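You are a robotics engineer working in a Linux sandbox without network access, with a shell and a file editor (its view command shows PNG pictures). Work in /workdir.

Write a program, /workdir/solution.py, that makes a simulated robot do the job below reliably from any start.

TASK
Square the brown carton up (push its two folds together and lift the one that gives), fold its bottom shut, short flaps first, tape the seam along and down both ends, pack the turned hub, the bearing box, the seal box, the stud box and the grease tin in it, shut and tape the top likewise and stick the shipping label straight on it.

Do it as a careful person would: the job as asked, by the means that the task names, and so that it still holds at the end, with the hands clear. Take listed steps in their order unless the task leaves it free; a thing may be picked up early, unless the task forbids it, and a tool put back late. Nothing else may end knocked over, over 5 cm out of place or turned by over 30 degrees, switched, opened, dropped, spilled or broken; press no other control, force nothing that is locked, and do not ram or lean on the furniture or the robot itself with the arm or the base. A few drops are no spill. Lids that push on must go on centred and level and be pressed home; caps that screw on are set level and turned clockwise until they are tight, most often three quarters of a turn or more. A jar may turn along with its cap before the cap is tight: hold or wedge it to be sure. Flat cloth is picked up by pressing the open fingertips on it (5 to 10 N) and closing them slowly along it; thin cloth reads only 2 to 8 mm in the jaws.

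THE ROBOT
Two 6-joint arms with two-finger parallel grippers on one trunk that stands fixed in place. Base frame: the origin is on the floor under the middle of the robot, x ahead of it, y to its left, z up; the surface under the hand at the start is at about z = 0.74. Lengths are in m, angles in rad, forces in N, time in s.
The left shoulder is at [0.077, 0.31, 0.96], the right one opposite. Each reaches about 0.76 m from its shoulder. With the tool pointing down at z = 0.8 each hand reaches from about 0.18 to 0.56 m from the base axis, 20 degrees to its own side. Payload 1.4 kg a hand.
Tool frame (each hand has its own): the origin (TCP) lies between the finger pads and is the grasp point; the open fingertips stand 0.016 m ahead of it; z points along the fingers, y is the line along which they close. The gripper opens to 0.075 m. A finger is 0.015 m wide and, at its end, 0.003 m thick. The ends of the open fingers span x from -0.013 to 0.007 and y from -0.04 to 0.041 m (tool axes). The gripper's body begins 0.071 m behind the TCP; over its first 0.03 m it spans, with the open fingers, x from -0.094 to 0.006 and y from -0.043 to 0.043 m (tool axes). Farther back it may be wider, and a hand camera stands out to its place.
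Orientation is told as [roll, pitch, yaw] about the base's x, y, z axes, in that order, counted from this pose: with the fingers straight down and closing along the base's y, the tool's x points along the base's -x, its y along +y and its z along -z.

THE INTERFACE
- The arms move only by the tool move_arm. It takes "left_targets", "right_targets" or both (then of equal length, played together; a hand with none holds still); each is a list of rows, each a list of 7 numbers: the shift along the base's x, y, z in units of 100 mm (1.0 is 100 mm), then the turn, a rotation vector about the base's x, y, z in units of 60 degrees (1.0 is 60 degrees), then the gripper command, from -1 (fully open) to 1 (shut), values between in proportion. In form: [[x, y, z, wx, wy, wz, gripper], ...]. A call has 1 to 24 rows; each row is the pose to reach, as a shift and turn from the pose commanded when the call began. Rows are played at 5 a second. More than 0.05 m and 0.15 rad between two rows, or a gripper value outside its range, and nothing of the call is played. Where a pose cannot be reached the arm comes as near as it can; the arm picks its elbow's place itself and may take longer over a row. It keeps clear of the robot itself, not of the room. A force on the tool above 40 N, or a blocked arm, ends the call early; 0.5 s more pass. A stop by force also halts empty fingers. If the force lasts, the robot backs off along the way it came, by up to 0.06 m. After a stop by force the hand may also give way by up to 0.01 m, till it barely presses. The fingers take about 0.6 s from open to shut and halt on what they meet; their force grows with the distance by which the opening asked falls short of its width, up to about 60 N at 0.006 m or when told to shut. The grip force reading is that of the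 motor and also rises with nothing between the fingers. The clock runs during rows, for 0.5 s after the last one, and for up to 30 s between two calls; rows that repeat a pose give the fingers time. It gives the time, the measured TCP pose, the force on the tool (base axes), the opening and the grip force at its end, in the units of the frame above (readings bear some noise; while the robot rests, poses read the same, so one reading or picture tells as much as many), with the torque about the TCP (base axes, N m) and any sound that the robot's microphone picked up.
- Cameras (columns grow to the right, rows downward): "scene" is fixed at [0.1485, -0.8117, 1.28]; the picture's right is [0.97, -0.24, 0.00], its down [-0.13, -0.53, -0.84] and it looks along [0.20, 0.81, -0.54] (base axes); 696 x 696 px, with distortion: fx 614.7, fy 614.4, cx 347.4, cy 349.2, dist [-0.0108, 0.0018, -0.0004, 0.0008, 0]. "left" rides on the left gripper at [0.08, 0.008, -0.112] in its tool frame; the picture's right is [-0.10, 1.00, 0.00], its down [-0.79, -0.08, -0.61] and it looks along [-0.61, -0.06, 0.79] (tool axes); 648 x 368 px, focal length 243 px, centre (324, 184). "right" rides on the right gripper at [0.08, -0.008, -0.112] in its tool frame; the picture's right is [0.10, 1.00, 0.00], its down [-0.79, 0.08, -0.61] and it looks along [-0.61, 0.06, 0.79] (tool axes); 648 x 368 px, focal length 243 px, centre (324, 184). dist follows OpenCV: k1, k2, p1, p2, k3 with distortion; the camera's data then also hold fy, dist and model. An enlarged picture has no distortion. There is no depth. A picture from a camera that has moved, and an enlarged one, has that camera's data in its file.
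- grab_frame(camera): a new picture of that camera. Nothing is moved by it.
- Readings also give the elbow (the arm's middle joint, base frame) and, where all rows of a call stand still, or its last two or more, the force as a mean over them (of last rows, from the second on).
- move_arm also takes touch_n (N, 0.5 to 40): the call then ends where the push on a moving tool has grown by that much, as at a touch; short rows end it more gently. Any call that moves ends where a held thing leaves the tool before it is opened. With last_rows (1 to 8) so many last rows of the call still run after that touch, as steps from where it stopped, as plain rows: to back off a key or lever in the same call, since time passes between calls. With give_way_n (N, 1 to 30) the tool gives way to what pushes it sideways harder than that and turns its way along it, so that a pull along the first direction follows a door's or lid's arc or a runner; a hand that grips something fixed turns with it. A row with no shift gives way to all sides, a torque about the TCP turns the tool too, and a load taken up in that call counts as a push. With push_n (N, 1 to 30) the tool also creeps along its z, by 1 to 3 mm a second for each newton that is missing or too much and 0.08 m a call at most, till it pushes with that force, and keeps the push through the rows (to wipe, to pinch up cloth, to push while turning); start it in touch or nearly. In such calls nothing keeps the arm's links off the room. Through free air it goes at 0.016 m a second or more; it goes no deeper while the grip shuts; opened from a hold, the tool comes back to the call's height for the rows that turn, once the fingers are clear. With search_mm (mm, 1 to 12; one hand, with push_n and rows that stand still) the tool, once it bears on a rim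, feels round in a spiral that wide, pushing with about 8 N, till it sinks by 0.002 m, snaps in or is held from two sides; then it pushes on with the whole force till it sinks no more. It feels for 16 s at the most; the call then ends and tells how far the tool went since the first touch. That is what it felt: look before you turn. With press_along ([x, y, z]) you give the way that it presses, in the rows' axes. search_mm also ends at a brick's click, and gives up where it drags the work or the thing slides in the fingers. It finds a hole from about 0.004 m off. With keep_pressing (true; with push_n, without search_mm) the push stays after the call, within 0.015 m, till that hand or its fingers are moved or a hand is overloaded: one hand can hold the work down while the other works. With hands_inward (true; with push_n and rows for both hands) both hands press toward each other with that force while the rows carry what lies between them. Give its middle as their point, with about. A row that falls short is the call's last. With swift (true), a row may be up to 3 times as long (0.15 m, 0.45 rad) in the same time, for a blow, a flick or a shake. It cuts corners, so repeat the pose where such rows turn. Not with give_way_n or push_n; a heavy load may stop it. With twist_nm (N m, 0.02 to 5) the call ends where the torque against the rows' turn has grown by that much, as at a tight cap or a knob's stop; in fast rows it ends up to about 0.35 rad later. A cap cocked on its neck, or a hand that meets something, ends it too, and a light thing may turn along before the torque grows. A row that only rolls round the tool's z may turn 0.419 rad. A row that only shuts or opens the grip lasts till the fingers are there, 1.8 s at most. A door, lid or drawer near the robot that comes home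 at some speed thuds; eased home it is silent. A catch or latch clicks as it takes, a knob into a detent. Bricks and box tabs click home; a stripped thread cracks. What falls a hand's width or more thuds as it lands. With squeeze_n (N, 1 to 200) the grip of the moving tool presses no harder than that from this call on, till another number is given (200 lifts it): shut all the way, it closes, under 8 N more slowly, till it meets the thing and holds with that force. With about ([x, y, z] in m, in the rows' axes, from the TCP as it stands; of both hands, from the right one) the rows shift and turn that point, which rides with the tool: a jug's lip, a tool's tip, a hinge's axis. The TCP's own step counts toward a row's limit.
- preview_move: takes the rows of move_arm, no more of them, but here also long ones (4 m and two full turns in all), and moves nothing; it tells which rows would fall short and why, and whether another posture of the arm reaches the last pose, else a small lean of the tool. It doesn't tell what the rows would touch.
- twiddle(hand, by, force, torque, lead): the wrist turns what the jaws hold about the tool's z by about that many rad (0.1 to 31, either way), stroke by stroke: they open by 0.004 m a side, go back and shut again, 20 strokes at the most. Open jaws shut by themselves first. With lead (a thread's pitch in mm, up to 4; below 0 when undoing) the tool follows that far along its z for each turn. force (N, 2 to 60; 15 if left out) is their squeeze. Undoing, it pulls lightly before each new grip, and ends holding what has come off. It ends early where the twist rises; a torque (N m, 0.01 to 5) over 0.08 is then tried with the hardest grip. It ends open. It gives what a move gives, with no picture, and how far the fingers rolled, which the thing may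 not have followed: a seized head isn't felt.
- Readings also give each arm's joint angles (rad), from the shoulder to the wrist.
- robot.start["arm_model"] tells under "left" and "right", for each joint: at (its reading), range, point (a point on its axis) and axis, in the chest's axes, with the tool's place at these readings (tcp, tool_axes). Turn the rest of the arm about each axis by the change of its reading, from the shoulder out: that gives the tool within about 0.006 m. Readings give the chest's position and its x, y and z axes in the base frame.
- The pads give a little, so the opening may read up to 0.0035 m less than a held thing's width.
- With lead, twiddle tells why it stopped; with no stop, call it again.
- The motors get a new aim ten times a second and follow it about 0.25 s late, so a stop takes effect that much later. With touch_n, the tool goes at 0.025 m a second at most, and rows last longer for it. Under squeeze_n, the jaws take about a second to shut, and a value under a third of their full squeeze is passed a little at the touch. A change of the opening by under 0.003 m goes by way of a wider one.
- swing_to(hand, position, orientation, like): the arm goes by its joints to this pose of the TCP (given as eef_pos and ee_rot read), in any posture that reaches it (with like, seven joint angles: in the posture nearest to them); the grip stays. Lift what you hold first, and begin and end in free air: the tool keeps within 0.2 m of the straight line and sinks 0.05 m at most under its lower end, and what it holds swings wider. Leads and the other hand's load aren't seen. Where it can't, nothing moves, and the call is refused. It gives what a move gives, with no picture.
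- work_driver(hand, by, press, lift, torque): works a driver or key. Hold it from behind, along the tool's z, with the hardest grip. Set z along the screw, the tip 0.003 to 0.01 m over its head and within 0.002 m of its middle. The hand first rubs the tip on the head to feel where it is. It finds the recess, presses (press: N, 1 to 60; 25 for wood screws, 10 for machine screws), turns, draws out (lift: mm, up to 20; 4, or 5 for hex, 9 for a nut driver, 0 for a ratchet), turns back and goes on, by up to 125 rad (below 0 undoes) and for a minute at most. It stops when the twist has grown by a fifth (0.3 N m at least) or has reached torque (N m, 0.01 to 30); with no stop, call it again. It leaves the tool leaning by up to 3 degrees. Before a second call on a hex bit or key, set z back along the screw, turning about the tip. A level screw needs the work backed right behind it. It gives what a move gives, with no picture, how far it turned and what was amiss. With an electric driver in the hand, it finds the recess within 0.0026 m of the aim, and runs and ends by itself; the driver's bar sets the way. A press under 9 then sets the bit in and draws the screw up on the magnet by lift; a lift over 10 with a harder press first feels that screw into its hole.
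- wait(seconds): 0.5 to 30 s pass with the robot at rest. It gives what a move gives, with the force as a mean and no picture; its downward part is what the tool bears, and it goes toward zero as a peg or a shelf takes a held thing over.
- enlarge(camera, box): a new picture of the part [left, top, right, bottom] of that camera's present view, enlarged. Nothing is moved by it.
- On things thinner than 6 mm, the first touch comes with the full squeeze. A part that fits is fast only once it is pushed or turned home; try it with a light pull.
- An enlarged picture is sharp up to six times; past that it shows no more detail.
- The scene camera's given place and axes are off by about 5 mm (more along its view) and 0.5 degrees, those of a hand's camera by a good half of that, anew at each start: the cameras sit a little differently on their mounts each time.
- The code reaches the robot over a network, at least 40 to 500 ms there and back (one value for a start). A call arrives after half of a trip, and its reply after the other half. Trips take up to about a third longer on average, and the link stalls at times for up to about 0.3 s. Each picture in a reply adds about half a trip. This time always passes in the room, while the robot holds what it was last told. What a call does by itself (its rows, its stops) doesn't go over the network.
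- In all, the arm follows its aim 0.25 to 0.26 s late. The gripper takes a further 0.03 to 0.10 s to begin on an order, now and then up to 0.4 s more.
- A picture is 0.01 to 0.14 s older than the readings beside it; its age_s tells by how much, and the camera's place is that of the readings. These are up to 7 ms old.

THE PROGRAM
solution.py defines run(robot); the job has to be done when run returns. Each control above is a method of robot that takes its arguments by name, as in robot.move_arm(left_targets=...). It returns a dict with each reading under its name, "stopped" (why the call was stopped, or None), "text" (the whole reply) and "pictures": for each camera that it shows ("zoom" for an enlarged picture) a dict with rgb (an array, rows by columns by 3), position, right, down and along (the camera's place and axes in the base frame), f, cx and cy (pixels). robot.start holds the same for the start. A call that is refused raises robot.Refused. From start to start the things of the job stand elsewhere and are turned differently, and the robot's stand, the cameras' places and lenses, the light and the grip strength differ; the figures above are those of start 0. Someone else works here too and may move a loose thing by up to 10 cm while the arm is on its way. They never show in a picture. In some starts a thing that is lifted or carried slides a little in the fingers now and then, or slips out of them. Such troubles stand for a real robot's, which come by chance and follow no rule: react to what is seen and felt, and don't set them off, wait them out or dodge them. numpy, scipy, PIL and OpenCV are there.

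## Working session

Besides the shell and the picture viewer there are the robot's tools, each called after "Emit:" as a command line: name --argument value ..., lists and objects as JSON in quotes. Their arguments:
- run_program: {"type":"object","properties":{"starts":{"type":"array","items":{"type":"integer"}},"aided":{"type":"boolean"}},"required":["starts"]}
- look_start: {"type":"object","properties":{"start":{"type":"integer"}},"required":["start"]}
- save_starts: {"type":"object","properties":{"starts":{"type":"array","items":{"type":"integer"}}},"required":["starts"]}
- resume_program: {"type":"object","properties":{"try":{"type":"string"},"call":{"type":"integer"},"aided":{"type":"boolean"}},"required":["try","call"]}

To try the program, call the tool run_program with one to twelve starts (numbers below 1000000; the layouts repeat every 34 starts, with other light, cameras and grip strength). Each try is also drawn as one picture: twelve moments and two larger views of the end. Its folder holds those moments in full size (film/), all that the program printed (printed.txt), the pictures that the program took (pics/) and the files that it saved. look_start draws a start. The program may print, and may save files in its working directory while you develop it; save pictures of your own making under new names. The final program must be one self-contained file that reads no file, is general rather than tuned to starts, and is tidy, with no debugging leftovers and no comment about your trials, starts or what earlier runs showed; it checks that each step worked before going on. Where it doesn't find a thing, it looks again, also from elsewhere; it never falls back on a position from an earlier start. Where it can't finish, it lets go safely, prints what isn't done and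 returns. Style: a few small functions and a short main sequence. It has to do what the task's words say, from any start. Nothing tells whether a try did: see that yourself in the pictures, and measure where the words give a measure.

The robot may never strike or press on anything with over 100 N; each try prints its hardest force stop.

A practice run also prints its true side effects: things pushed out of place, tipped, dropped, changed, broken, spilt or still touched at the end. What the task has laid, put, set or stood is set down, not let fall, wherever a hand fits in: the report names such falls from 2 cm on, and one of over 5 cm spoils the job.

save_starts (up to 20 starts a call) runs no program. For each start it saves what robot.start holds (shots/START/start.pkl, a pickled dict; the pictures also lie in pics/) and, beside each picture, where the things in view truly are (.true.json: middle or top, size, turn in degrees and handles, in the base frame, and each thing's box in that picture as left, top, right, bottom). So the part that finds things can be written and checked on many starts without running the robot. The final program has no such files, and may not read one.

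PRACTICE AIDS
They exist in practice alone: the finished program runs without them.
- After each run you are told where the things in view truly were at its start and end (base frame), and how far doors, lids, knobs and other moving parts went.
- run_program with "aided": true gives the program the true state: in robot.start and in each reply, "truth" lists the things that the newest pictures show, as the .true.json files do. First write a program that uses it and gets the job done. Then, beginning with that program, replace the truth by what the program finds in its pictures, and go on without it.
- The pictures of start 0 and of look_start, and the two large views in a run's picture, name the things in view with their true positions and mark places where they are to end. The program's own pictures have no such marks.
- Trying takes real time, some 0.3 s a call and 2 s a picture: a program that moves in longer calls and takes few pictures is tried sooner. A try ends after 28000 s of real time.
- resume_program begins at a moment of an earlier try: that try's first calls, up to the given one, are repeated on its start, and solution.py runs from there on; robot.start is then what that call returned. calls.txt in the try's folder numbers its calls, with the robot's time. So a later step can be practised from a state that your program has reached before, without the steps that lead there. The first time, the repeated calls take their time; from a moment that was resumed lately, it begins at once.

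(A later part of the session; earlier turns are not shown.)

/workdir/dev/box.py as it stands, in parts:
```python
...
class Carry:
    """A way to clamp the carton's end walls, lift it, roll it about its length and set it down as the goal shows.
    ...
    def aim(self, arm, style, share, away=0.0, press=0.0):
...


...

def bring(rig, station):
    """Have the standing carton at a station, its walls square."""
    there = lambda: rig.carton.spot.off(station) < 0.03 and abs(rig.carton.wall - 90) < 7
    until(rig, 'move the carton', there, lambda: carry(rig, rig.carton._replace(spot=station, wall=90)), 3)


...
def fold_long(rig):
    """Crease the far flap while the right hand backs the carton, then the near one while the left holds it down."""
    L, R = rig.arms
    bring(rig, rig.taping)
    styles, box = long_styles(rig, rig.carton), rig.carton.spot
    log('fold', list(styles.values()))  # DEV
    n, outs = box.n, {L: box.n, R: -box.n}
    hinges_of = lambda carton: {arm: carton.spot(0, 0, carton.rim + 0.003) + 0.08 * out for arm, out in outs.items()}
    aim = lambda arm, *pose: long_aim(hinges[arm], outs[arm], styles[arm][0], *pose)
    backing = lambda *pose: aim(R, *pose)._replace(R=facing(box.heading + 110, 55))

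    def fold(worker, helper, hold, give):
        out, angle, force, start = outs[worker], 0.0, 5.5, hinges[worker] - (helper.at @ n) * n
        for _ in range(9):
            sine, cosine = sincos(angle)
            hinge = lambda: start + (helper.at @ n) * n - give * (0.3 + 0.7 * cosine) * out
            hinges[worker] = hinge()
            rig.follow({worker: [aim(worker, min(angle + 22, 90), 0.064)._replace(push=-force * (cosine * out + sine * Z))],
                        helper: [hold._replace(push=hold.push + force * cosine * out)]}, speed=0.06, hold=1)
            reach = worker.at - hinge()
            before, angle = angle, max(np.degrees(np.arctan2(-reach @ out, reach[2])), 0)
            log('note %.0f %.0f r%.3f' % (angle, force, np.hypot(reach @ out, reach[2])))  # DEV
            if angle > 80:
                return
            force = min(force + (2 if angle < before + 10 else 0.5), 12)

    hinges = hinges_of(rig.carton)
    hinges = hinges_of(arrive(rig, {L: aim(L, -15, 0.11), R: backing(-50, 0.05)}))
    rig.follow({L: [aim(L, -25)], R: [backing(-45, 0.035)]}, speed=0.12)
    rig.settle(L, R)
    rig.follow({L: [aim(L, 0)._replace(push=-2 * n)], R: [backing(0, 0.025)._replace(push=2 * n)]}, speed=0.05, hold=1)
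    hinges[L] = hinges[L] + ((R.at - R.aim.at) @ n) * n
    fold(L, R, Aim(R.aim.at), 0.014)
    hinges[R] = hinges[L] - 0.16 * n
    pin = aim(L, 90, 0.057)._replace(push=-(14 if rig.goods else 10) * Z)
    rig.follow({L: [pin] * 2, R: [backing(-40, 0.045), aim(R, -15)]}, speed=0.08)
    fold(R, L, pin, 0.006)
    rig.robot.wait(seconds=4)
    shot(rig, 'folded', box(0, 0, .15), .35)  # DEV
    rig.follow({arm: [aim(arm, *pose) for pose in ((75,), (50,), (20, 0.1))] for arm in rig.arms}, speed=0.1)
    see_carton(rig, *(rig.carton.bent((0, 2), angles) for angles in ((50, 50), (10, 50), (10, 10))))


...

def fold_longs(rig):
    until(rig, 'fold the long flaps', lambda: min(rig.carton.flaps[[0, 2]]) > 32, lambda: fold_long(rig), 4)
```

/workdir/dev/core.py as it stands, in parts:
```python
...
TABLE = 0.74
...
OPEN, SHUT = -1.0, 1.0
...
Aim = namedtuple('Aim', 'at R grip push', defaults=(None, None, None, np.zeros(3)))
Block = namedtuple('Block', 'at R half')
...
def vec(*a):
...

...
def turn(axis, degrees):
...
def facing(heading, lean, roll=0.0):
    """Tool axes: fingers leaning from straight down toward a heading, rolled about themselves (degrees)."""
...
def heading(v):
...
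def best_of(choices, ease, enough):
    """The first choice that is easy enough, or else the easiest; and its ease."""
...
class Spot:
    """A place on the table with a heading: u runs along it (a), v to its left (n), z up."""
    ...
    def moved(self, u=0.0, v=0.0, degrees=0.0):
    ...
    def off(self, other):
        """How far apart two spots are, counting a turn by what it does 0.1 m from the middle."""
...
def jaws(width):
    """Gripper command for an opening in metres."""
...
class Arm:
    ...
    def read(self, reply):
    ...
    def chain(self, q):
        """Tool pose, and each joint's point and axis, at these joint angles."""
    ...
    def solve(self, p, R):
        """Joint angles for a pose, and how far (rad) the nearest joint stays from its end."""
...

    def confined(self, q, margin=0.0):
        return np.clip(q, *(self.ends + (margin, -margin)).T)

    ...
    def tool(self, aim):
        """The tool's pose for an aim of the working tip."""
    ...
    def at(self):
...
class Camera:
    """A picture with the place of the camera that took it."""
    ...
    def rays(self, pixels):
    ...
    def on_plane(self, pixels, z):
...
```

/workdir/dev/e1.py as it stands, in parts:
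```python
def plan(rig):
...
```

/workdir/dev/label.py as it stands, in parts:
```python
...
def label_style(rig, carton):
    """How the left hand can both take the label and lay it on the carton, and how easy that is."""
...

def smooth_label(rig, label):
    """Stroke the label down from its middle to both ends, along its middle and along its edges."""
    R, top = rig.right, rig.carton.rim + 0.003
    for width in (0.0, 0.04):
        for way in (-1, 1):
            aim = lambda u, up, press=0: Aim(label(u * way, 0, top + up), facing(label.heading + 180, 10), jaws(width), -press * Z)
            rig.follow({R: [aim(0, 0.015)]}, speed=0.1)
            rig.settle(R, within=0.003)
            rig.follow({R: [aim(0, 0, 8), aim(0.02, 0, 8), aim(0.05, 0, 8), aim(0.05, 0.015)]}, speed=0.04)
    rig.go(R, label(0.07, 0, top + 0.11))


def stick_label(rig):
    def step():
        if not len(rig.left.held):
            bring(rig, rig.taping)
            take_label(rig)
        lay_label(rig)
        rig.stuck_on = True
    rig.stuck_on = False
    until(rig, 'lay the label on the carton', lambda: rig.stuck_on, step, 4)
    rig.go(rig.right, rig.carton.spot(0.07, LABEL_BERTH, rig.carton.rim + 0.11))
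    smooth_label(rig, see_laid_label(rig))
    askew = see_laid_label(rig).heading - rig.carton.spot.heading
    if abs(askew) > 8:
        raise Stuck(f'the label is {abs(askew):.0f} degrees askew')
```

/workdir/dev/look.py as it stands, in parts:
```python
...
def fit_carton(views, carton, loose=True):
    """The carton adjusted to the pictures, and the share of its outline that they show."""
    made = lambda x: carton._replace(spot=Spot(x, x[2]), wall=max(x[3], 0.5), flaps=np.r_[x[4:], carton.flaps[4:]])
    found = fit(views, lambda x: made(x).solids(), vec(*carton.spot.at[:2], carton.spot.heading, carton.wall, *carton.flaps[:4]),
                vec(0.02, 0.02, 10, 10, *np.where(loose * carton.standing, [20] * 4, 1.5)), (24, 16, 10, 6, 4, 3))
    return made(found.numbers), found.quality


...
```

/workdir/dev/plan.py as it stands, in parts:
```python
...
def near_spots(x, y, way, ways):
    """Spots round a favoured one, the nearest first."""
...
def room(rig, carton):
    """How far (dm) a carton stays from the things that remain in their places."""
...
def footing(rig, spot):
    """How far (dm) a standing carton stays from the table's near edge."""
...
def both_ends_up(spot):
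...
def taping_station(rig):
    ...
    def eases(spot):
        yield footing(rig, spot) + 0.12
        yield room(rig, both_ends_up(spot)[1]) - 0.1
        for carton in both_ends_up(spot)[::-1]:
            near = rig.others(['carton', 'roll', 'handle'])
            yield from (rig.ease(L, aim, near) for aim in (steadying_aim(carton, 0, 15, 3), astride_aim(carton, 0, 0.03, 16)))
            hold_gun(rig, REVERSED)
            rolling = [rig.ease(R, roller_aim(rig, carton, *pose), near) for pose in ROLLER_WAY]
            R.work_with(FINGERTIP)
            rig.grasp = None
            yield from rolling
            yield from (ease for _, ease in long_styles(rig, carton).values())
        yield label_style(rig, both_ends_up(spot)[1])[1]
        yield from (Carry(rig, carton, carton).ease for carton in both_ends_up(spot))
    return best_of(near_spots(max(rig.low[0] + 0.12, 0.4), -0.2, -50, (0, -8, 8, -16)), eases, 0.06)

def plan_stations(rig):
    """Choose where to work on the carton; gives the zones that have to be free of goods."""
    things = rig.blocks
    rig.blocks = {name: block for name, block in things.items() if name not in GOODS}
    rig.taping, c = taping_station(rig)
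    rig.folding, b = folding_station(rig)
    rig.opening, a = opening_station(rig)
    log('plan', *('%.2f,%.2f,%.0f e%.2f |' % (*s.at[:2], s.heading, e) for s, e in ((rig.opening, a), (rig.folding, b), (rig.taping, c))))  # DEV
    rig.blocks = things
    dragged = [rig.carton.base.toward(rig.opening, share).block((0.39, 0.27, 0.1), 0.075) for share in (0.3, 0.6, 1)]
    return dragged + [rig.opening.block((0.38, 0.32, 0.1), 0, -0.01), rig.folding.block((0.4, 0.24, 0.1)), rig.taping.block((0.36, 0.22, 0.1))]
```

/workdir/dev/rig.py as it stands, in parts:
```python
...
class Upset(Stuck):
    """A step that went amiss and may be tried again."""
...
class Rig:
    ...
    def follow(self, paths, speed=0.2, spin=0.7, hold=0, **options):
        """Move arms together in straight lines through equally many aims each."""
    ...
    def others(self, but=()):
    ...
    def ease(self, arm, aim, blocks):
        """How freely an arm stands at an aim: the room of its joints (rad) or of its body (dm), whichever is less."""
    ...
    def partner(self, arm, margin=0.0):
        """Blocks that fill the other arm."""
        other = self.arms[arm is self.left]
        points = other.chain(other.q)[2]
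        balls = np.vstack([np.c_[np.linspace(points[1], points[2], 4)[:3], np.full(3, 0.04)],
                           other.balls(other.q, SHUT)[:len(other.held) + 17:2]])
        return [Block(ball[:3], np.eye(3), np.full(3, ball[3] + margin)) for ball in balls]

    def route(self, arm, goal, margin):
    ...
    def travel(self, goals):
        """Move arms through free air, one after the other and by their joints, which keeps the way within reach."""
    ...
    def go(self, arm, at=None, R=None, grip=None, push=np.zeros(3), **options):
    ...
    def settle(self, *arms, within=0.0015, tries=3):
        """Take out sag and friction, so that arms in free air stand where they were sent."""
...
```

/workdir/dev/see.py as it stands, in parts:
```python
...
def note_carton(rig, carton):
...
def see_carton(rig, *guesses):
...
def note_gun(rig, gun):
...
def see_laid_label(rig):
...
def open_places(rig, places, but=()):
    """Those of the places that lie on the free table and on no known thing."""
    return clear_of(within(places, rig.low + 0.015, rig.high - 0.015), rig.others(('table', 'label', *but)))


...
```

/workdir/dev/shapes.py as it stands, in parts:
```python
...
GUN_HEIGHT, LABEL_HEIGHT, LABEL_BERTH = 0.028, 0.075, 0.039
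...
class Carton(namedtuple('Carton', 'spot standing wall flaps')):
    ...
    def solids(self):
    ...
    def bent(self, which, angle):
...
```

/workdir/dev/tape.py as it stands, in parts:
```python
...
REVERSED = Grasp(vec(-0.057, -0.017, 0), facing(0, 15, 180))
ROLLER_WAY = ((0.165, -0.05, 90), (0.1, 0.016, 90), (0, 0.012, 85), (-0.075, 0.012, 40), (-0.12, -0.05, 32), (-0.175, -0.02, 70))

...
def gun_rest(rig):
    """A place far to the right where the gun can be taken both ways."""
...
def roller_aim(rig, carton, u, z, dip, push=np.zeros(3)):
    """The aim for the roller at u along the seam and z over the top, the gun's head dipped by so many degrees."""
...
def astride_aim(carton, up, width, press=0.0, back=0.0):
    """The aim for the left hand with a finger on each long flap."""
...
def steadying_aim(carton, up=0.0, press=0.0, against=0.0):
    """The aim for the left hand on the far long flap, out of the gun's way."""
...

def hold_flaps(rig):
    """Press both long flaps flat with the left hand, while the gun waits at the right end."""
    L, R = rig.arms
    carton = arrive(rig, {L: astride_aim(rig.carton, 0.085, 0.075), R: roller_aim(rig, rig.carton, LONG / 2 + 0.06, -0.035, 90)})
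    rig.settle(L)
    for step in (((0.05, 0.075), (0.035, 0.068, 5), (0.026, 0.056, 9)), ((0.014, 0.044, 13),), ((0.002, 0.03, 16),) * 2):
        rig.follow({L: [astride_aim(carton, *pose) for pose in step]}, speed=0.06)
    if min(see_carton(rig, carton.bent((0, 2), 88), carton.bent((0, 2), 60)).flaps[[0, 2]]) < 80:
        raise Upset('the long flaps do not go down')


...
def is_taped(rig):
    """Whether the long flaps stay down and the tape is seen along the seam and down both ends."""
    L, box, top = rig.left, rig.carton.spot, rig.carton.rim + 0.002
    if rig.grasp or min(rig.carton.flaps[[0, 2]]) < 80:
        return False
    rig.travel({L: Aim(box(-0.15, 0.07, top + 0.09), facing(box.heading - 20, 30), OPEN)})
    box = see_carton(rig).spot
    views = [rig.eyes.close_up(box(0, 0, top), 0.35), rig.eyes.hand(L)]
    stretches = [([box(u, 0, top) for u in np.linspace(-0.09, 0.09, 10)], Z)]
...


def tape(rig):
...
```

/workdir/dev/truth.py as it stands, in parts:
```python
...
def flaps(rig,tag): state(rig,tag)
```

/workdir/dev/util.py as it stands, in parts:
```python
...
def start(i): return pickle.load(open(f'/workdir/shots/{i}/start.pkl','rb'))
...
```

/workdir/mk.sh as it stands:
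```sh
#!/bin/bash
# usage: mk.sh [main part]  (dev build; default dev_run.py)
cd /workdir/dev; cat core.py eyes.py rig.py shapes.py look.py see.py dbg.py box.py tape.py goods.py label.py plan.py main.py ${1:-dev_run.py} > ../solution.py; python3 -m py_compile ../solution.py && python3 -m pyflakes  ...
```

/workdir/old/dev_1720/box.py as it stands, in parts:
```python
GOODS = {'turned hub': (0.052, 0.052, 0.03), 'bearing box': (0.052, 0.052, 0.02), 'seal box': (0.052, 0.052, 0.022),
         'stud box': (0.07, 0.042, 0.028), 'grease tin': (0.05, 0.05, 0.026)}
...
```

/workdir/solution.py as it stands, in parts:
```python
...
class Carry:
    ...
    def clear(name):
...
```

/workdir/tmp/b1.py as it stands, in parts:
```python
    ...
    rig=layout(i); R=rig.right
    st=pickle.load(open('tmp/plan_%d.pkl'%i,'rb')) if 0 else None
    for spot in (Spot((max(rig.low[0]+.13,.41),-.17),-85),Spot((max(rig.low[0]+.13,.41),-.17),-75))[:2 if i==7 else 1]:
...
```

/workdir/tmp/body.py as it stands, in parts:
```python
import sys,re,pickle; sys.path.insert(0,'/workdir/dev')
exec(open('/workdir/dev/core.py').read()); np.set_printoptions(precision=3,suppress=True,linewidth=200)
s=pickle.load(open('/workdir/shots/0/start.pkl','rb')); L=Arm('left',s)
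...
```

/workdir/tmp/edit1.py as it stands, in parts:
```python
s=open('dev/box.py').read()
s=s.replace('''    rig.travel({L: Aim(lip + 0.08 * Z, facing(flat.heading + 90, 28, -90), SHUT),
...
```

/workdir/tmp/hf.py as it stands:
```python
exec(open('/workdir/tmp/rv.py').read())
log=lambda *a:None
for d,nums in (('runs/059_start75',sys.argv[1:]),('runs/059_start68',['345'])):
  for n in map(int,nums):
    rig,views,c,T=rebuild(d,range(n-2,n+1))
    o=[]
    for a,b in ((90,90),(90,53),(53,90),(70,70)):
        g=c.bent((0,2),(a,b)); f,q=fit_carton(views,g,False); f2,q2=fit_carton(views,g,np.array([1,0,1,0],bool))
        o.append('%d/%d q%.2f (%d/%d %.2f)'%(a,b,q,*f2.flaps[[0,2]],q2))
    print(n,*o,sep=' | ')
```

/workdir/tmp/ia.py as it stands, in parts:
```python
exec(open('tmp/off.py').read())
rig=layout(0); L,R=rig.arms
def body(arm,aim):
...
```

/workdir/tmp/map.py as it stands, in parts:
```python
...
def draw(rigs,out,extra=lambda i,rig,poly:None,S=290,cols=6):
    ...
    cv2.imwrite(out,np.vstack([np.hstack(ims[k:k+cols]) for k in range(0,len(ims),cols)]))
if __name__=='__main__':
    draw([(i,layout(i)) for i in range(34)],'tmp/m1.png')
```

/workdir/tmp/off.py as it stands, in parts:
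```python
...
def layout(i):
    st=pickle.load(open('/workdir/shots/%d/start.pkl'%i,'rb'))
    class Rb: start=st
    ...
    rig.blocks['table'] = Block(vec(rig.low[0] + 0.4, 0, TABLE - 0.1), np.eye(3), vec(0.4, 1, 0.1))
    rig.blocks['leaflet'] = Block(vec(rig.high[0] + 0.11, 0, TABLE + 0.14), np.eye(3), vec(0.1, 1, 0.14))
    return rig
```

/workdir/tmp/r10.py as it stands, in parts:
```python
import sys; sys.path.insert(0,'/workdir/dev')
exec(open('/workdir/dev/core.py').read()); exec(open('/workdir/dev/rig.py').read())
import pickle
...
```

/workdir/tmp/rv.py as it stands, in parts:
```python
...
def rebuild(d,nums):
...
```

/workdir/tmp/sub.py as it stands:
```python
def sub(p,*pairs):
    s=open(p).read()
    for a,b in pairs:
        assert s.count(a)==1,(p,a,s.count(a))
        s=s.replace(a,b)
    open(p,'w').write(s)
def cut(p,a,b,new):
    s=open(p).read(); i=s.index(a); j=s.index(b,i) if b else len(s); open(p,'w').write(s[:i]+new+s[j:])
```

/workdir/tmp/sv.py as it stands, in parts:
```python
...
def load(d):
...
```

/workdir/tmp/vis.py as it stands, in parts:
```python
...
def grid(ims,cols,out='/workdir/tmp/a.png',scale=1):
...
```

```bash
cd /workdir; python3 tmp/hf.py 306 357 425 470; cat > tmp/hf2.py <<'E'
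exec(open('/workdir/tmp/rv.py').read())
rig,views,c,T=rebuild('runs/059_start75',range(423,426))
f,q=fit_carton(views,c.bent((0,2),90),False)
grid([draw(v,f.solids(),3,1) for v in views],2)
E
python3 tmp/hf2.py
```

```text
306 | 90/90 q0.56 (88/83 0.57) | 90/53 q0.65 (88/50 0.65) | 53/90 q0.54 (38/78 0.57) | 70/70 q0.52 (88/50 0.65)
357 | 90/90 q0.68 (90/94 0.70) | 90/53 q0.59 (89/49 0.60) | 53/90 q0.61 (72/91 0.72) | 70/70 q0.68 (89/73 0.71)
425 | 90/90 q0.62 (90/86 0.62) | 90/53 q0.58 (89/48 0.58) | 53/90 q0.57 (72/92 0.66) | 70/70 q0.68 (89/73 0.65)
470 | 90/90 q0.59 (89/83 0.56) | 90/53 q0.57 (89/73 0.63) | 53/90 q0.57 (72/93 0.64) | 70/70 q0.66 (89/73 0.63)
345 | 90/90 q0.88 (90/87 0.88) | 90/53 q0.67 (90/65 0.75) | 53/90 q0.61 (58/91 0.75) | 70/70 q0.70 (89/87 0.87)
```

View /workdir/tmp/a.png

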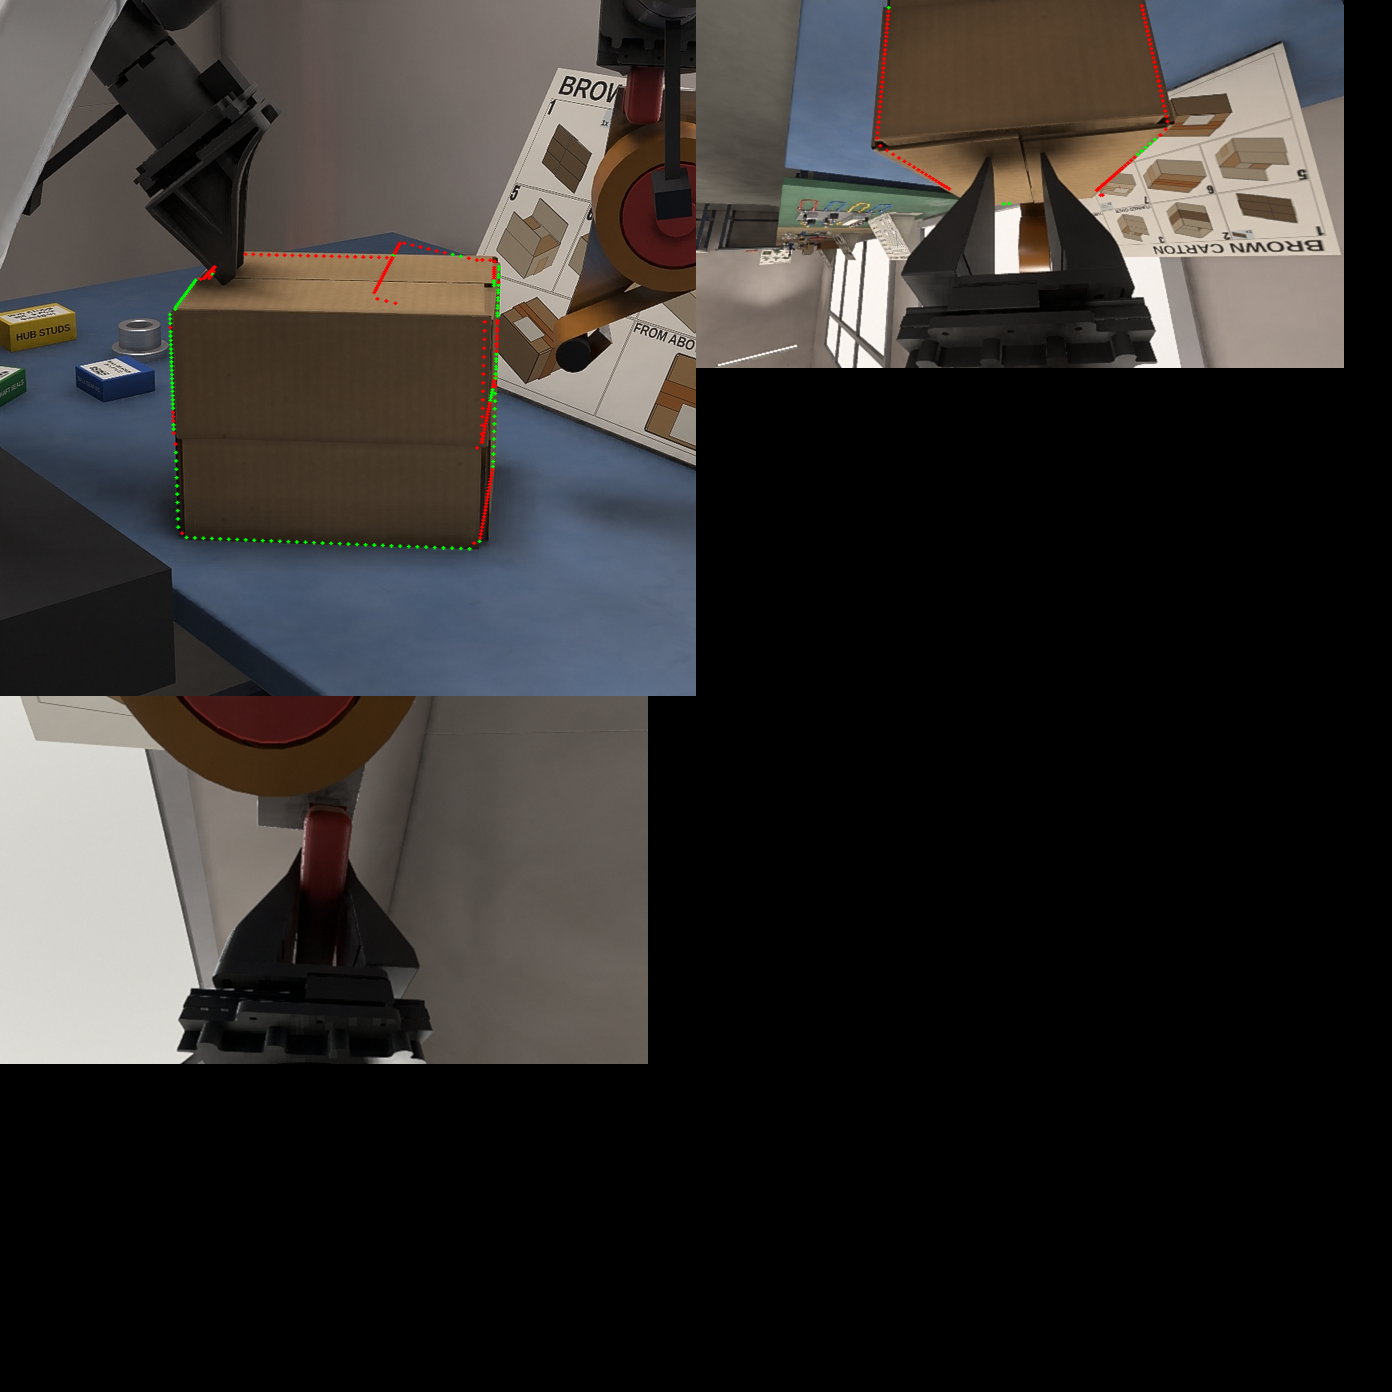

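```bash
cd /workdir; cat > tmp/ed1.py <<'E'
exec(open('/workdir/tmp/sub.py').read())
sub('dev/core.py',("""    def confined(self, q, margin=0.0):""","""    def body(self, q, grip):
        \"\"\"The same balls, with those of the upper arm before them.\"\"\"
        points = self.chain(q)[2]
        return np.vstack([np.c_[np.linspace(points[1], points[2], 6)[:5], np.full(5, 0.04)], self.balls(q, grip)])

    def confined(self, q, margin=0.0):"""))
sub('dev/rig.py',("""        points = other.chain(other.q)[2]
        balls = np.vstack([np.c_[np.linspace(points[1], points[2], 4)[:3], np.full(3, 0.04)],
                           other.balls(other.q, SHUT)[:len(other.held) + 17:2]])
        return [Block(ball[:3], np.eye(3), np.full(3, ball[3] + margin)) for ball in balls]
""","""        balls = other.body(other.q, SHUT)[1:len(other.held) + 22:2]
        return [Block(ball[:3], np.eye(3), np.full(3, ball[3] + margin)) for ball in balls]

    def apart(self, *aims):
        \"\"\"How far (dm) the two arms stay from each other at their aims.\"\"\"
        left, right = (arm.body(arm.solve(*arm.tool(aim))[0], aim.grip) for arm, aim in zip(self.arms, aims))
        return 10 * (np.linalg.norm(left[:, None, :3] - right[:, :3], axis=2) - left[:, 3:] - right[:, 3]).min()
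"""))
sub('dev/box.py',("out, angle, force, start = outs[worker], 0.0, 5.5, hinges[worker] - (helper.at @ n) * n",
"out, angle, force, lever, start = outs[worker], 0.0, 4.5, 0.055, hinges[worker] - (helper.at @ n) * n"),
("range(9):\n            sine","range(10):\n            sine"),
("min(angle + 22, 90), 0.064)","min(angle + 22, 90), lever)"),
("            force = min(force + (2 if angle < before + 10 else 0.5), 12)","""            force = min(force + (2 if angle < before + 10 else 0.8), 13)
            lever = np.clip(lever + 0.6 * (0.058 - np.hypot(reach @ out, reach[2])), 0.035, 0.068)"""),
("pin = aim(L, 90, 0.057)","pin = aim(L, 90, 0.05)"),
("min(rig.carton.flaps[[0, 2]]) > 32","min(rig.carton.flaps[[0, 2]]) > 41"))
sub('dev/look.py',("""    made = lambda x: carton._replace(spot=Spot(x, x[2]), wall=max(x[3], 0.5)""","""    if min(carton.flaps[[0, 2]]) > 40:
        carton, loose = carton.bent((1, 3), 90), loose * np.array([True, False, True, False])
    made = lambda x: carton._replace(spot=Spot(x, x[2]), wall=max(x[3], 0.5)"""))
sub('dev/tape.py',("""    for step in (((0.05, 0.075), (0.035, 0.068, 5), (0.026, 0.056, 9)), ((0.014, 0.044, 13),), ((0.002, 0.03, 16),) * 2):
        rig.follow({L: [astride_aim(carton, *pose) for pose in step]}, speed=0.06)
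    if min(see_carton(rig, carton.bent((0, 2), 88), carton.bent((0, 2), 60)).flaps[[0, 2]]) < 80:
        raise Upset('the long flaps do not go down')
""","""    for step in (((0.045, 0.075), (0.03, 0.075, 5), (0.022, 0.066, 9)), ((0.012, 0.052, 13),), ((0.002, 0.03, 16),) * 2):
        rig.follow({L: [astride_aim(carton, *pose) for pose in step]}, speed=0.06)
    if not is_shut(see_carton(rig, carton.bent((0, 2), 89), carton.bent((0, 2), 55))) or L.at[2] > L.aim.at[2] + 0.009:
        raise Upset('the long flaps do not go down')
"""),
("def hold_flaps(rig):","""def is_shut(carton):
    return min(carton.flaps[[0, 2]]) > 66


def hold_flaps(rig):"""),
("if rig.grasp or min(rig.carton.flaps[[0, 2]]) < 80:","if rig.grasp or not is_shut(rig.carton):"),
("        bring(rig, rig.taping)\n        park","        fold_longs(rig)\n        bring(rig, rig.taping)\n        park"))
sub('dev/plan.py',("""            rolling = [rig.ease(R, roller_aim(rig, carton, *pose), near) for pose in ROLLER_WAY]
""","""            rolling = [roller_aim(rig, carton, *pose) for pose in ROLLER_WAY]
            rolling = [rig.ease(R, aim, near) for aim in rolling] + [rig.apart(steadying_aim(carton), aim) - 0.3 for aim in rolling[-3:]]
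"""),
("        yield label_style(rig, both_ends_up(spot)[1])[1]\n",""),
("def plan_stations(rig):",'''def labelling_station(rig):
    def eases(spot):
        carton = rig.carton._replace(spot=spot)
        yield footing(rig, spot) + 0.12
        yield room(rig, carton) - 0.1
        yield from (rig.ease(rig.right, stroke_aim(spot.moved(0, LABEL_BERTH), carton.rim, u, up), []) for u, up in ((-0.05, 0), (0.07, 0.11)))
        yield label_style(rig, carton)[1]
        yield Carry(rig, rig.carton, carton).ease
    return best_of(near_spots(*rig.carton.spot.at[:2], rig.carton.spot.heading, (0, -10, 10)), eases, 0.06)


def plan_stations(rig):'''))
sub('dev/tape.py',("(-0.075, 0.012, 40), (-0.12, -0.05, 32), (-0.175, -0.02, 70))","(-0.075, 0.012, 40), (-0.13, 0.012, 32), (-0.12, -0.05, 32), (-0.175, -0.02, 70))"))
sub('dev/label.py',("def smooth_label(rig, label):",'''def stroke_aim(label, rim, u, up, width=0.0, press=0.0):
    return Aim(label(u, 0, rim + 0.003 + up), facing(label.heading + 170, 10), jaws(width), -press * Z)


def smooth_label(rig, label):'''),
("    R, top = rig.right, rig.carton.rim + 0.003\n","    R, rim = rig.right, rig.carton.rim\n"),
("Aim(label(u * way, 0, top + up), facing(label.heading + 180, 10), jaws(width), -press * Z)","stroke_aim(label, rim, u * way, up, width, press)"),
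("rig.go(R, label(0.07, 0, top + 0.11))","rig.go(R, label(0.07, 0, rim + 0.11))"),
("            bring(rig, rig.taping)\n","            bring(rig, station)\n"),
("    rig.stuck_on = False\n","    rig.stuck_on, station = False, labelling_station(rig)[0]\n"))
sub('dev/see.py',("rig.low + 0.015, rig.high - 0.015)","rig.low + 0.015, rig.high - (0.045, 0.015))"))
E
python3 tmp/ed1.py; ./mk.sh; cat > tmp/p2.py <<'E'
exec(open('tmp/off.py').read())
import multiprocessing as mp
def one(i):
    global log
    out=[]; log=lambda *a: out.append(' '.join(map(str,a)))
    rig=layout(i); t=time.time()
    rig.rest=gun_rest(rig); note_gun(rig,rig.rest); out.clear()
    zones=plan_stations(rig)
    pickle.dump(([(s.at,s.heading) for s in (rig.rest,rig.opening,rig.folding,rig.taping)],[tuple(z) for z in zones]),open('tmp/plan_%d.pkl'%i,'wb'))
    for k in GOODS: rig.blocks.pop(k,None)
    note_carton(rig,both_ends_up(rig.taping)[1].bent(range(4),90)); s,e=labelling_station(rig)
    return '%d %.2f %s lab %.2f,%.2f,%.0f e%.2f %.0fs'%(i,rig.low[0],' '.join(out)[5:],*s.at[:2],s.heading,e,time.time()-t) if s.off(rig.taping)>.001 or e<.06 else '%d %.2f %s %.0fs'%(i,rig.low[0],' '.join(out)[5:],time.time()-t)
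if __name__=='__main__':
    ids=list(map(int,sys.argv[1:])) or range(34)
    with mp.Pool(2) as p:
        for r in p.imap(one,ids): print(r.replace('0.','.'),flush=True)
E
python3 tmp/p2.py
```

```text
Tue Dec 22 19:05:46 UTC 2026multiprocessing.pool.RemoteTraceback: 
"""
Traceback (most recent call last):
  File "/workdir/tmp/p2.py", line 11, in one
    note_carton(rig,both_ends_up(rig.taping)[1].bent(range(4),90)); s,e=labelling_station(rig)
                                                                        ~~~~~~~~~~~~~~~~~^^^^^
  File "<string>", line 79, in labelling_station
  File "<string>", line 70, in best_of
  File "<string>", line 76, in eases
  File "<string>", line 76, in <genexpr>
  File "<string>", line 99, in ease
  File "<string>", line 54, in gap
ValueError: not enough values to unpack (expected 3, got 0)
"""

The above exception was the direct cause of the following exception:

Traceback (most recent call last):
  File "/workdir/tmp/p2.py", line 16, in <module>
    for r in p.imap(one,ids): print(r.replace('0.','.'),flush=True)
             ~~~~~~^^^^^^^^^
ValueError: not enough values to unpack (expected 3, got 0)
```

```bash
cd /workdir; sed -i "s/u, up), \[\]) for u, up in ((-0.05, 0)/u, up), rig.others(['carton'])) for u, up in ((-0.05, 0)/" dev/plan.py; ./mk.sh; python3 tmp/p2.py
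```

```text
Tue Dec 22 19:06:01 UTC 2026
0 .22 .41,-.17,-90 e.05 | .41,-.17,-85 e.06 | .36,-.22,-58 e.00 | 5s
1 .22 .45,-.23,-90 e.07 | .41,-.17,-85 e.06 | .42,-.20,-50 e.06 | lab .40,-.20,-60 e.06 3s
2 .37 .52,-.17,-100 e-.05 | .50,-.17,-75 e.06 | .49,-.12,-42 e.01 | lab .47,-.26,-52 e-.23 5s
3 .27 .43,-.17,-90 e.07 | .41,-.17,-75 e.06 | .44,-.20,-42 e.06 | lab .40,-.18,-52 e-.01 3s
4 .27 .43,-.17,-90 e-.05 | .41,-.17,-75 e.06 | .44,-.20,-42 e.06 | lab .40,-.18,-52 e-.01 4s
5 .32 .51,-.25,-120 e.05 | .45,-.17,-75 e.06 | .46,-.18,-42 e.06 | lab .42,-.18,-52 e-.12 5s
6 .32 .49,-.29,-120 e-.02 | .45,-.17,-75 e.06 | .46,-.18,-42 e.06 | lab .42,-.18,-52 e-.12 4s
7 .27 .43,-.17,-90 e.07 | .41,-.17,-75 e.06 | .44,-.20,-42 e.06 | lab .40,-.18,-52 e-.01 3s
8 .32 .49,-.29,-120 e.00 | .45,-.17,-75 e.06 | .46,-.18,-42 e.06 | lab .42,-.18,-52 e-.12 4s
9 .22 .41,-.29,-120 e.05 | .41,-.17,-85 e.06 | .42,-.20,-50 e.06 | lab .40,-.20,-60 e.06 5s
10 .27 .43,-.17,-90 e.07 | .41,-.17,-85 e.06 | .42,-.20,-50 e.06 | lab .40,-.20,-60 e.06 2s
11 .27 .43,-.17,-90 e.07 | .41,-.17,-75 e.06 | .44,-.20,-42 e.06 | lab .40,-.18,-52 e-.01 3s
12 .27 .41,-.17,-80 e.07 | .41,-.17,-75 e.06 | .44,-.20,-42 e.06 | lab .40,-.18,-52 e-.01 3s
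13 .22 .43,-.17,-90 e.07 | .41,-.17,-85 e.06 | .42,-.20,-50 e.06 | lab .40,-.20,-60 e.06 2s
14 .22 .43,-.17,-90 e.07 | .41,-.17,-85 e.06 | .42,-.20,-50 e.06 | lab .40,-.20,-60 e.06 2s
15 .32 .47,-.19,-90 e.07 | .45,-.17,-75 e.06 | .46,-.18,-42 e.06 | lab .42,-.18,-52 e-.12 2s
16 .22 .43,-.17,-90 e.07 | .41,-.17,-85 e.06 | .42,-.20,-50 e.06 | lab .40,-.20,-60 e.06 2s
17 .32 .47,-.19,-90 e.07 | .45,-.17,-75 e.06 | .46,-.18,-42 e.06 | lab .42,-.18,-52 e-.12 2s
18 .27 .43,-.17,-80 e.07 | .41,-.17,-75 e.06 | .44,-.20,-42 e.06 | lab .40,-.18,-52 e-.01 3s
19 .22 .43,-.21,-90 e.07 | .39,-.17,-85 e.06 | .42,-.20,-50 e.06 | lab .40,-.20,-60 e.06 3s
20 .32 .49,-.29,-120 e-.03 | .45,-.17,-75 e.06 | .46,-.18,-42 e.06 | lab .42,-.18,-52 e-.12 4s
21 .22 .41,-.31,-120 e.05 | .37,-.25,-75 e.06 | .42,-.20,-50 e.06 | lab .40,-.20,-60 e.06 20s
22 .32 .45,-.31,-110 e-.04 | .45,-.17,-75 e.06 | .46,-.18,-42 e.06 | lab .42,-.18,-52 e-.12 3s
23 .27 .41,-.17,-80 e.07 | .41,-.17,-75 e.06 | .44,-.20,-42 e.06 | lab .40,-.18,-52 e-.01 3s
24 .32 .47,-.17,-90 e-.05 | .45,-.17,-75 e.06 | .46,-.18,-42 e.06 | lab .42,-.18,-52 e-.12 3s
25 .32 .47,-.17,-90 e.07 | .45,-.17,-75 e.06 | .46,-.18,-42 e.06 | lab .42,-.18,-52 e-.12 2s
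26 .27 .43,-.17,-90 e.07 | .41,-.17,-75 e.06 | .44,-.20,-42 e.06 | lab .40,-.18,-52 e-.01 3s
27 .27 .43,-.17,-80 e.07 | .41,-.17,-75 e.06 | .44,-.20,-42 e.06 | lab .40,-.18,-52 e-.01 3s
28 .32 .47,-.19,-100 e.07 | .45,-.17,-75 e.06 | .46,-.18,-42 e.06 | lab .42,-.18,-52 e-.12 2s
29 .32 .47,-.17,-90 e.07 | .45,-.17,-75 e.06 | .46,-.18,-42 e.06 | lab .42,-.18,-52 e-.12 2s
30 .32 .47,-.17,-90 e.07 | .45,-.17,-75 e.06 | .46,-.18,-42 e.06 | lab .42,-.18,-52 e-.12 2s
31 .27 .43,-.17,-90 e.07 | .41,-.17,-75 e.06 | .44,-.20,-42 e.06 | lab .40,-.18,-52 e-.01 3s
32 .27 .45,-.31,-120 e.07 | .41,-.17,-75 e.06 | .44,-.20,-42 e.06 | lab .40,-.18,-52 e-.01 5s
33 .27 .43,-.17,-90 e.07 | .41,-.17,-75 e.06 | .44,-.20,-42 e.06 | lab .40,-.18,-52 e-.01 3s
```

```bash
cd /workdir; grep -h "^table" runs/05*/trace.txt | sort | uniq | head; sed -i 's/facing(label.heading + 170, 10)/facing(label.heading, 12)/' dev/label.py; cat tmp/p3.py; python3 tmp/p2.py 0 2 3 5 15 1
```

```text
table [ 0.218 -0.95 ] [0.558 0.45 ]
table [ 0.27 -0.95] [0.702 0.45 ]
table [ 0.27 -0.95] [0.762 0.45 ]
table [ 0.274 -0.95 ] [0.706 0.45 ]
table [ 0.366 -0.91 ] [0.814 0.4  ]
table [ 0.366 -0.92 ] [0.814 0.4  ]
import os; os.environ['PARTS']='box tape goods plan'
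exec(open('tmp/off.py').read())
_b=best_of
def show(fn,rig,spots):
    global best_of
    depth=[0]
    def spy(choices,ease,enough):
        if depth[0]: return _b(choices,ease,enough)
        depth[0]=1
        for s in spots: print(fn.__name__[:4],s.at[:2],s.heading,' '.join('%.2f'%v for v in ease(s)))
        return spots[0],0
    best_of=spy; fn(rig); best_of=_b
for i in map(int,sys.argv[1:]):
    rig=layout(i); note_gun(rig,gun_rest(rig)); e=rig.low[0]
    for k in GOODS: rig.blocks.pop(k,None)
    S=[Spot(a,h) for a,h in pickle.load(open('tmp/plan_%d.pkl'%i,'rb'))[0]]
    rig.opening,rig.folding,rig.taping=Spot((max(e+.15,.43),-.17),-90),Spot((max(e+.13,.41),-.17),-85),Spot((max(e+.12,.4),-.2),-50)
    show(taping_station,rig,[rig.taping,S[3]]); show(folding_station,rig,[rig.folding,S[2]]); show(opening_station,rig,[rig.opening,S[1]])
0 .22 .41,-.17,-90 e.05 | .41,-.17,-85 e.06 | .36,-.22,-58 e.00 | 4s
2 .37 .52,-.17,-100 e-.05 | .50,-.17,-75 e.06 | .49,-.12,-42 e.01 | lab .47,-.28,-52 e-.18 5s
3 .27 .43,-.17,-90 e.07 | .41,-.17,-75 e.06 | .44,-.20,-42 e.06 | lab .42,-.20,-42 e.06 2s
5 .32 .51,-.25,-120 e.05 | .45,-.17,-75 e.06 | .46,-.18,-42 e.06 | lab .44,-.20,-42 e.04 5s
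15 .32 .47,-.19,-90 e.07 | .45,-.17,-75 e.06 | .46,-.18,-42 e.06 | lab .44,-.20,-42 e.04 2s
1 .22 .45,-.23,-90 e.07 | .41,-.17,-85 e.06 | .42,-.20,-50 e.06 | 3s
```

```bash
cd /workdir; sed -i "s/box tape goods plan/box tape goods label plan/" tmp/p3.py; python3 tmp/p3.py 0 2 | grep tapi; cat > tmp/l1.py <<'E'
exec(open('tmp/off.py').read())
for i in (2,5):
    rig=layout(i); L,R=rig.arms
    for k in GOODS: rig.blocks.pop(k,None)
    S=[Spot(a,h) for a,h in pickle.load(open('tmp/plan_%d.pkl'%i,'rb'))[0]]; note_gun(rig,S[0])
    for spot in (S[3],S[3].moved(0,0,10),Spot(S[3].at-(0,.06,0),S[3].heading)):
        c=note_carton(rig,both_ends_up(spot)[1].bent(range(4),90))
        print(i,spot.at[:2],spot.heading,[round(rig.ease(R,stroke_aim(spot.moved(0,LABEL_BERTH),c.rim,u,up),rig.others(['carton'])),2) for u,up in ((-.05,0),(.05,0),(.07,.11))],label_style(rig,c),Carry(rig,c,c).ease)
E
python3 tmp/l1.py
```

```text
tapi [ 0.4 -0.2] -50.0 0.67 0.33 0.24 0.47 -0.23 0.18 0.65 0.34 0.45 0.04 0.43 0.23 0.23 0.12 0.06 0.06 0.36 0.69 -0.23 0.19 0.88 0.58 0.45 0.47 0.70 0.18 0.23 0.12 0.06 0.06 0.10 0.10
tapi [ 0.36 -0.22] -58.0 0.33 0.64 0.42 0.35 0.31 0.59 0.53 0.41 0.28 0.04 0.47 0.03 0.23 0.12 0.06 0.06 0.26 0.59 0.45 0.59 0.83 0.47 0.28 0.30 0.69 0.00 0.09 0.12 0.06 0.06 0.15 0.15
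tapi [ 0.49 -0.2 ] -50.0 0.07 0.94 -0.48 0.92 0.31 0.64 0.88 0.45 0.52 0.31 0.54 -0.08 -0.08 -0.11 0.06 0.06 -0.59 0.73 0.57 0.64 0.88 0.66 0.68 0.52 0.80 -0.20 -0.21 -0.15 0.06 0.06 0.10 0.10
tapi [ 0.49 -0.12] -42.0 0.04 0.44 0.49 1.07 0.31 0.69 0.93 0.55 0.61 0.31 0.61 0.05 0.23 0.12 0.06 0.06 0.28 1.13 0.61 0.69 0.93 0.74 0.77 0.61 0.87 0.01 0.11 0.11 0.06 0.06 0.10 0.10
2 [ 0.49 -0.12] -42.0 [0.36, -0.16, -0.55] ((-30, 68, 90), 0.09857101038120569) 0.10441003556795922
2 [ 0.49 -0.12] -32.0 [0.45, -0.17, -0.58] ((-30, 68, 90), 0.09876959057347301) -0.22184642600674706
2 [ 0.49 -0.18] -42.0 [0.49, 0.31, -0.43] ((-15, 68, 90), 0.1) -0.03356598477783589
5 [ 0.46 -0.18] -42.0 [0.57, 0.46, -0.22] ((-15, 75, -90), 0.1) 0.10295289694902118
5 [ 0.46 -0.18] -32.0 [0.63, 0.48, -0.24] ((-15, 75, -90), 0.1) -0.1790919311204798
5 [ 0.46 -0.24] -42.0 [0.65, 0.52, -0.11] ((0, 75, -90), 0.1) -0.10506322751804656
```

```bash
cd /workdir; cat > tmp/lf.py <<'E'
exec(open('tmp/vis.py').read())
for i,(ox,oy),a,b in ((0,(0,0),(288,203),(357,103)),(2,(432,0),(698,237),(738,147)),(17,(864,0),(1142,232),(1180,141)),(10,(0,432),(242,665),(274,565)),(28,(432,432),(658,648),(690,521)),(6,(864,432),(1152,660),(1190,558))):
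    c=Camera(pickle.load(open('shots/%d/start.pkl'%i,'rb'))['pictures']['scene'])
    f=c.on_plane([((a[0]-ox)/.62,(a[1]-oy)/.62)],TABLE)[0]; r=c.rays([((b[0]-ox)/.62,(b[1]-oy)/.62)])[0]
    t=c.at+r*(f[1]-c.at[1])/r[1]; print(i,f,t,np.degrees(np.arctan2(t[0]-f[0],t[2]-f[2])))
E
python3 tmp/lf.py
```

```text
0 [0.56  0.015 0.74 ] [0.713 0.015 1.005] 29.975964519094685
2 [ 0.788 -0.09   0.74 ] [ 0.926 -0.09   1.009] 27.182860634096013
17 [ 0.785 -0.032  0.74 ] [ 0.941 -0.032  1.02 ] 29.10384925759009
10 [ 0.676 -0.174  0.74 ] [ 0.8   -0.174  1.002] 25.34972596088028
28 [ 0.744 -0.053  0.74 ] [ 0.866 -0.053  1.023] 23.3945064668803
6 [ 0.795 -0.09   0.74 ] [ 0.904 -0.09   1.006] 22.293891330680175
```

```bash
cd /workdir; cat > tmp/ed2.py <<'E'
exec(open('/workdir/tmp/sub.py').read())
sub('dev/see.py',("Block(vec(rig.high[0] + 0.11, 0, TABLE + 0.14), np.eye(3), vec(0.1, 1, 0.14))","Block(vec(rig.high[0] + 0.145, 0, TABLE + 0.1), turn(Y, 20), vec(0.1, 1, 0.18))"))
sub('tmp/off.py',("Block(vec(rig.high[0] + 0.11, 0, TABLE + 0.14), np.eye(3), vec(0.1, 1, 0.14))","Block(vec(rig.high[0] + 0.145, 0, TABLE + 0.1), turn(Y, 20), vec(0.1, 1, 0.18))"))
cut('dev/label.py','def stroke_aim','def stick_label','''def inspect_label(rig):
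    way = heading(rig.carton.spot.at - rig.right.shoulder)
    rig.travel({rig.right: Aim(Spot(rig.carton.spot(0, LABEL_BERTH), way)(-0.04, 0, rig.carton.rim + 0.11), facing(way, 12), SHUT)})
    return see_laid_label(rig)


def smooth_label(rig, label):
    """Stroke the label down from its middle to both ends, along its middle and along its edges."""
    R = rig.right
    faced = facing(heading(label.at - R.shoulder), 25)
    for v in (0, -0.021, 0.021):
        for way in (-1, 1):
            aim = lambda u, up, press=0: Aim(label(u * way, v, rig.carton.rim + 0.003 + up), faced, SHUT, -press * Z)
            rig.follow({R: [aim(0, 0.015)]}, speed=0.1)
            rig.settle(R, within=0.003)
            rig.follow({R: [aim(0, 0, 8), aim(0.02, 0, 8), aim(0.05, 0, 8), aim(0.05, 0.015)]}, speed=0.04)


''')
sub('dev/label.py',("""    rig.go(rig.right, rig.carton.spot(0.07, LABEL_BERTH, rig.carton.rim + 0.11))
    smooth_label(rig, see_laid_label(rig))
    askew = see_laid_label(rig).heading""","""    smooth_label(rig, inspect_label(rig))
    askew = inspect_label(rig).heading"""))
sub('dev/plan.py',("""        yield from (rig.ease(rig.right, stroke_aim(spot.moved(0, LABEL_BERTH), carton.rim, u, up), rig.others(['carton'])) for u, up in ((-0.05, 0), (0.07, 0.11)))
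""",""))
E
python3 tmp/ed2.py; sed -n '/def inspect_label/,$p' dev/label.py | head -30; ./mk.sh; python3 tmp/p2.py | awk '{print}' | grep -E "e-|e.0[0-4]|lab"
```

```text
def inspect_label(rig):
    way = heading(rig.carton.spot.at - rig.right.shoulder)
    rig.travel({rig.right: Aim(Spot(rig.carton.spot(0, LABEL_BERTH), way)(-0.04, 0, rig.carton.rim + 0.11), facing(way, 12), SHUT)})
    return see_laid_label(rig)


def smooth_label(rig, label):
    """Stroke the label down from its middle to both ends, along its middle and along its edges."""
    R = rig.right
    faced = facing(heading(label.at - R.shoulder), 25)
    for v in (0, -0.021, 0.021):
        for way in (-1, 1):
            aim = lambda u, up, press=0: Aim(label(u * way, v, rig.carton.rim + 0.003 + up), faced, SHUT, -press * Z)
            rig.follow({R: [aim(0, 0.015)]}, speed=0.1)
            rig.settle(R, within=0.003)
            rig.follow({R: [aim(0, 0, 8), aim(0.02, 0, 8), aim(0.05, 0, 8), aim(0.05, 0.015)]}, speed=0.04)


def stick_label(rig):
    def step():
        if not len(rig.left.held):
            bring(rig, station)
            take_label(rig)
        lay_label(rig)
        rig.stuck_on = True
    rig.stuck_on, station = False, labelling_station(rig)[0]
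    until(rig, 'lay the label on the carton', lambda: rig.stuck_on, step, 4)
    smooth_label(rig, inspect_label(rig))
    askew = inspect_label(rig).heading - rig.carton.spot.heading
    if abs(askew) > 8:
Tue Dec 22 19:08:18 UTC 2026
0 .22 .41,-.17,-90 e.05 | .41,-.17,-85 e.06 | .40,-.18,-50 e.04 | 3s
2 .37 .52,-.17,-100 e-.05 | .50,-.17,-75 e.06 | .49,-.12,-42 e.01 | lab .51,-.10,-42 e.06 10s
4 .27 .43,-.17,-90 e-.05 | .41,-.17,-75 e.06 | .44,-.20,-42 e.06 | 3s
6 .32 .49,-.29,-120 e-.02 | .45,-.17,-75 e.06 | .46,-.18,-42 e.06 | 3s
8 .32 .49,-.29,-120 e.00 | .45,-.17,-75 e.06 | .46,-.18,-42 e.06 | 4s
20 .32 .49,-.29,-120 e-.03 | .45,-.17,-75 e.06 | .46,-.18,-42 e.06 | 3s
21 .22 .43,-.29,-120 e.07 | .37,-.25,-75 e.04 | .44,-.20,-42 e.06 | 26s
22 .32 .45,-.31,-110 e-.04 | .45,-.17,-75 e.06 | .46,-.18,-42 e.06 | 2s
24 .32 .47,-.17,-90 e-.05 | .45,-.17,-75 e.06 | .46,-.18,-42 e.06 | 2s
```

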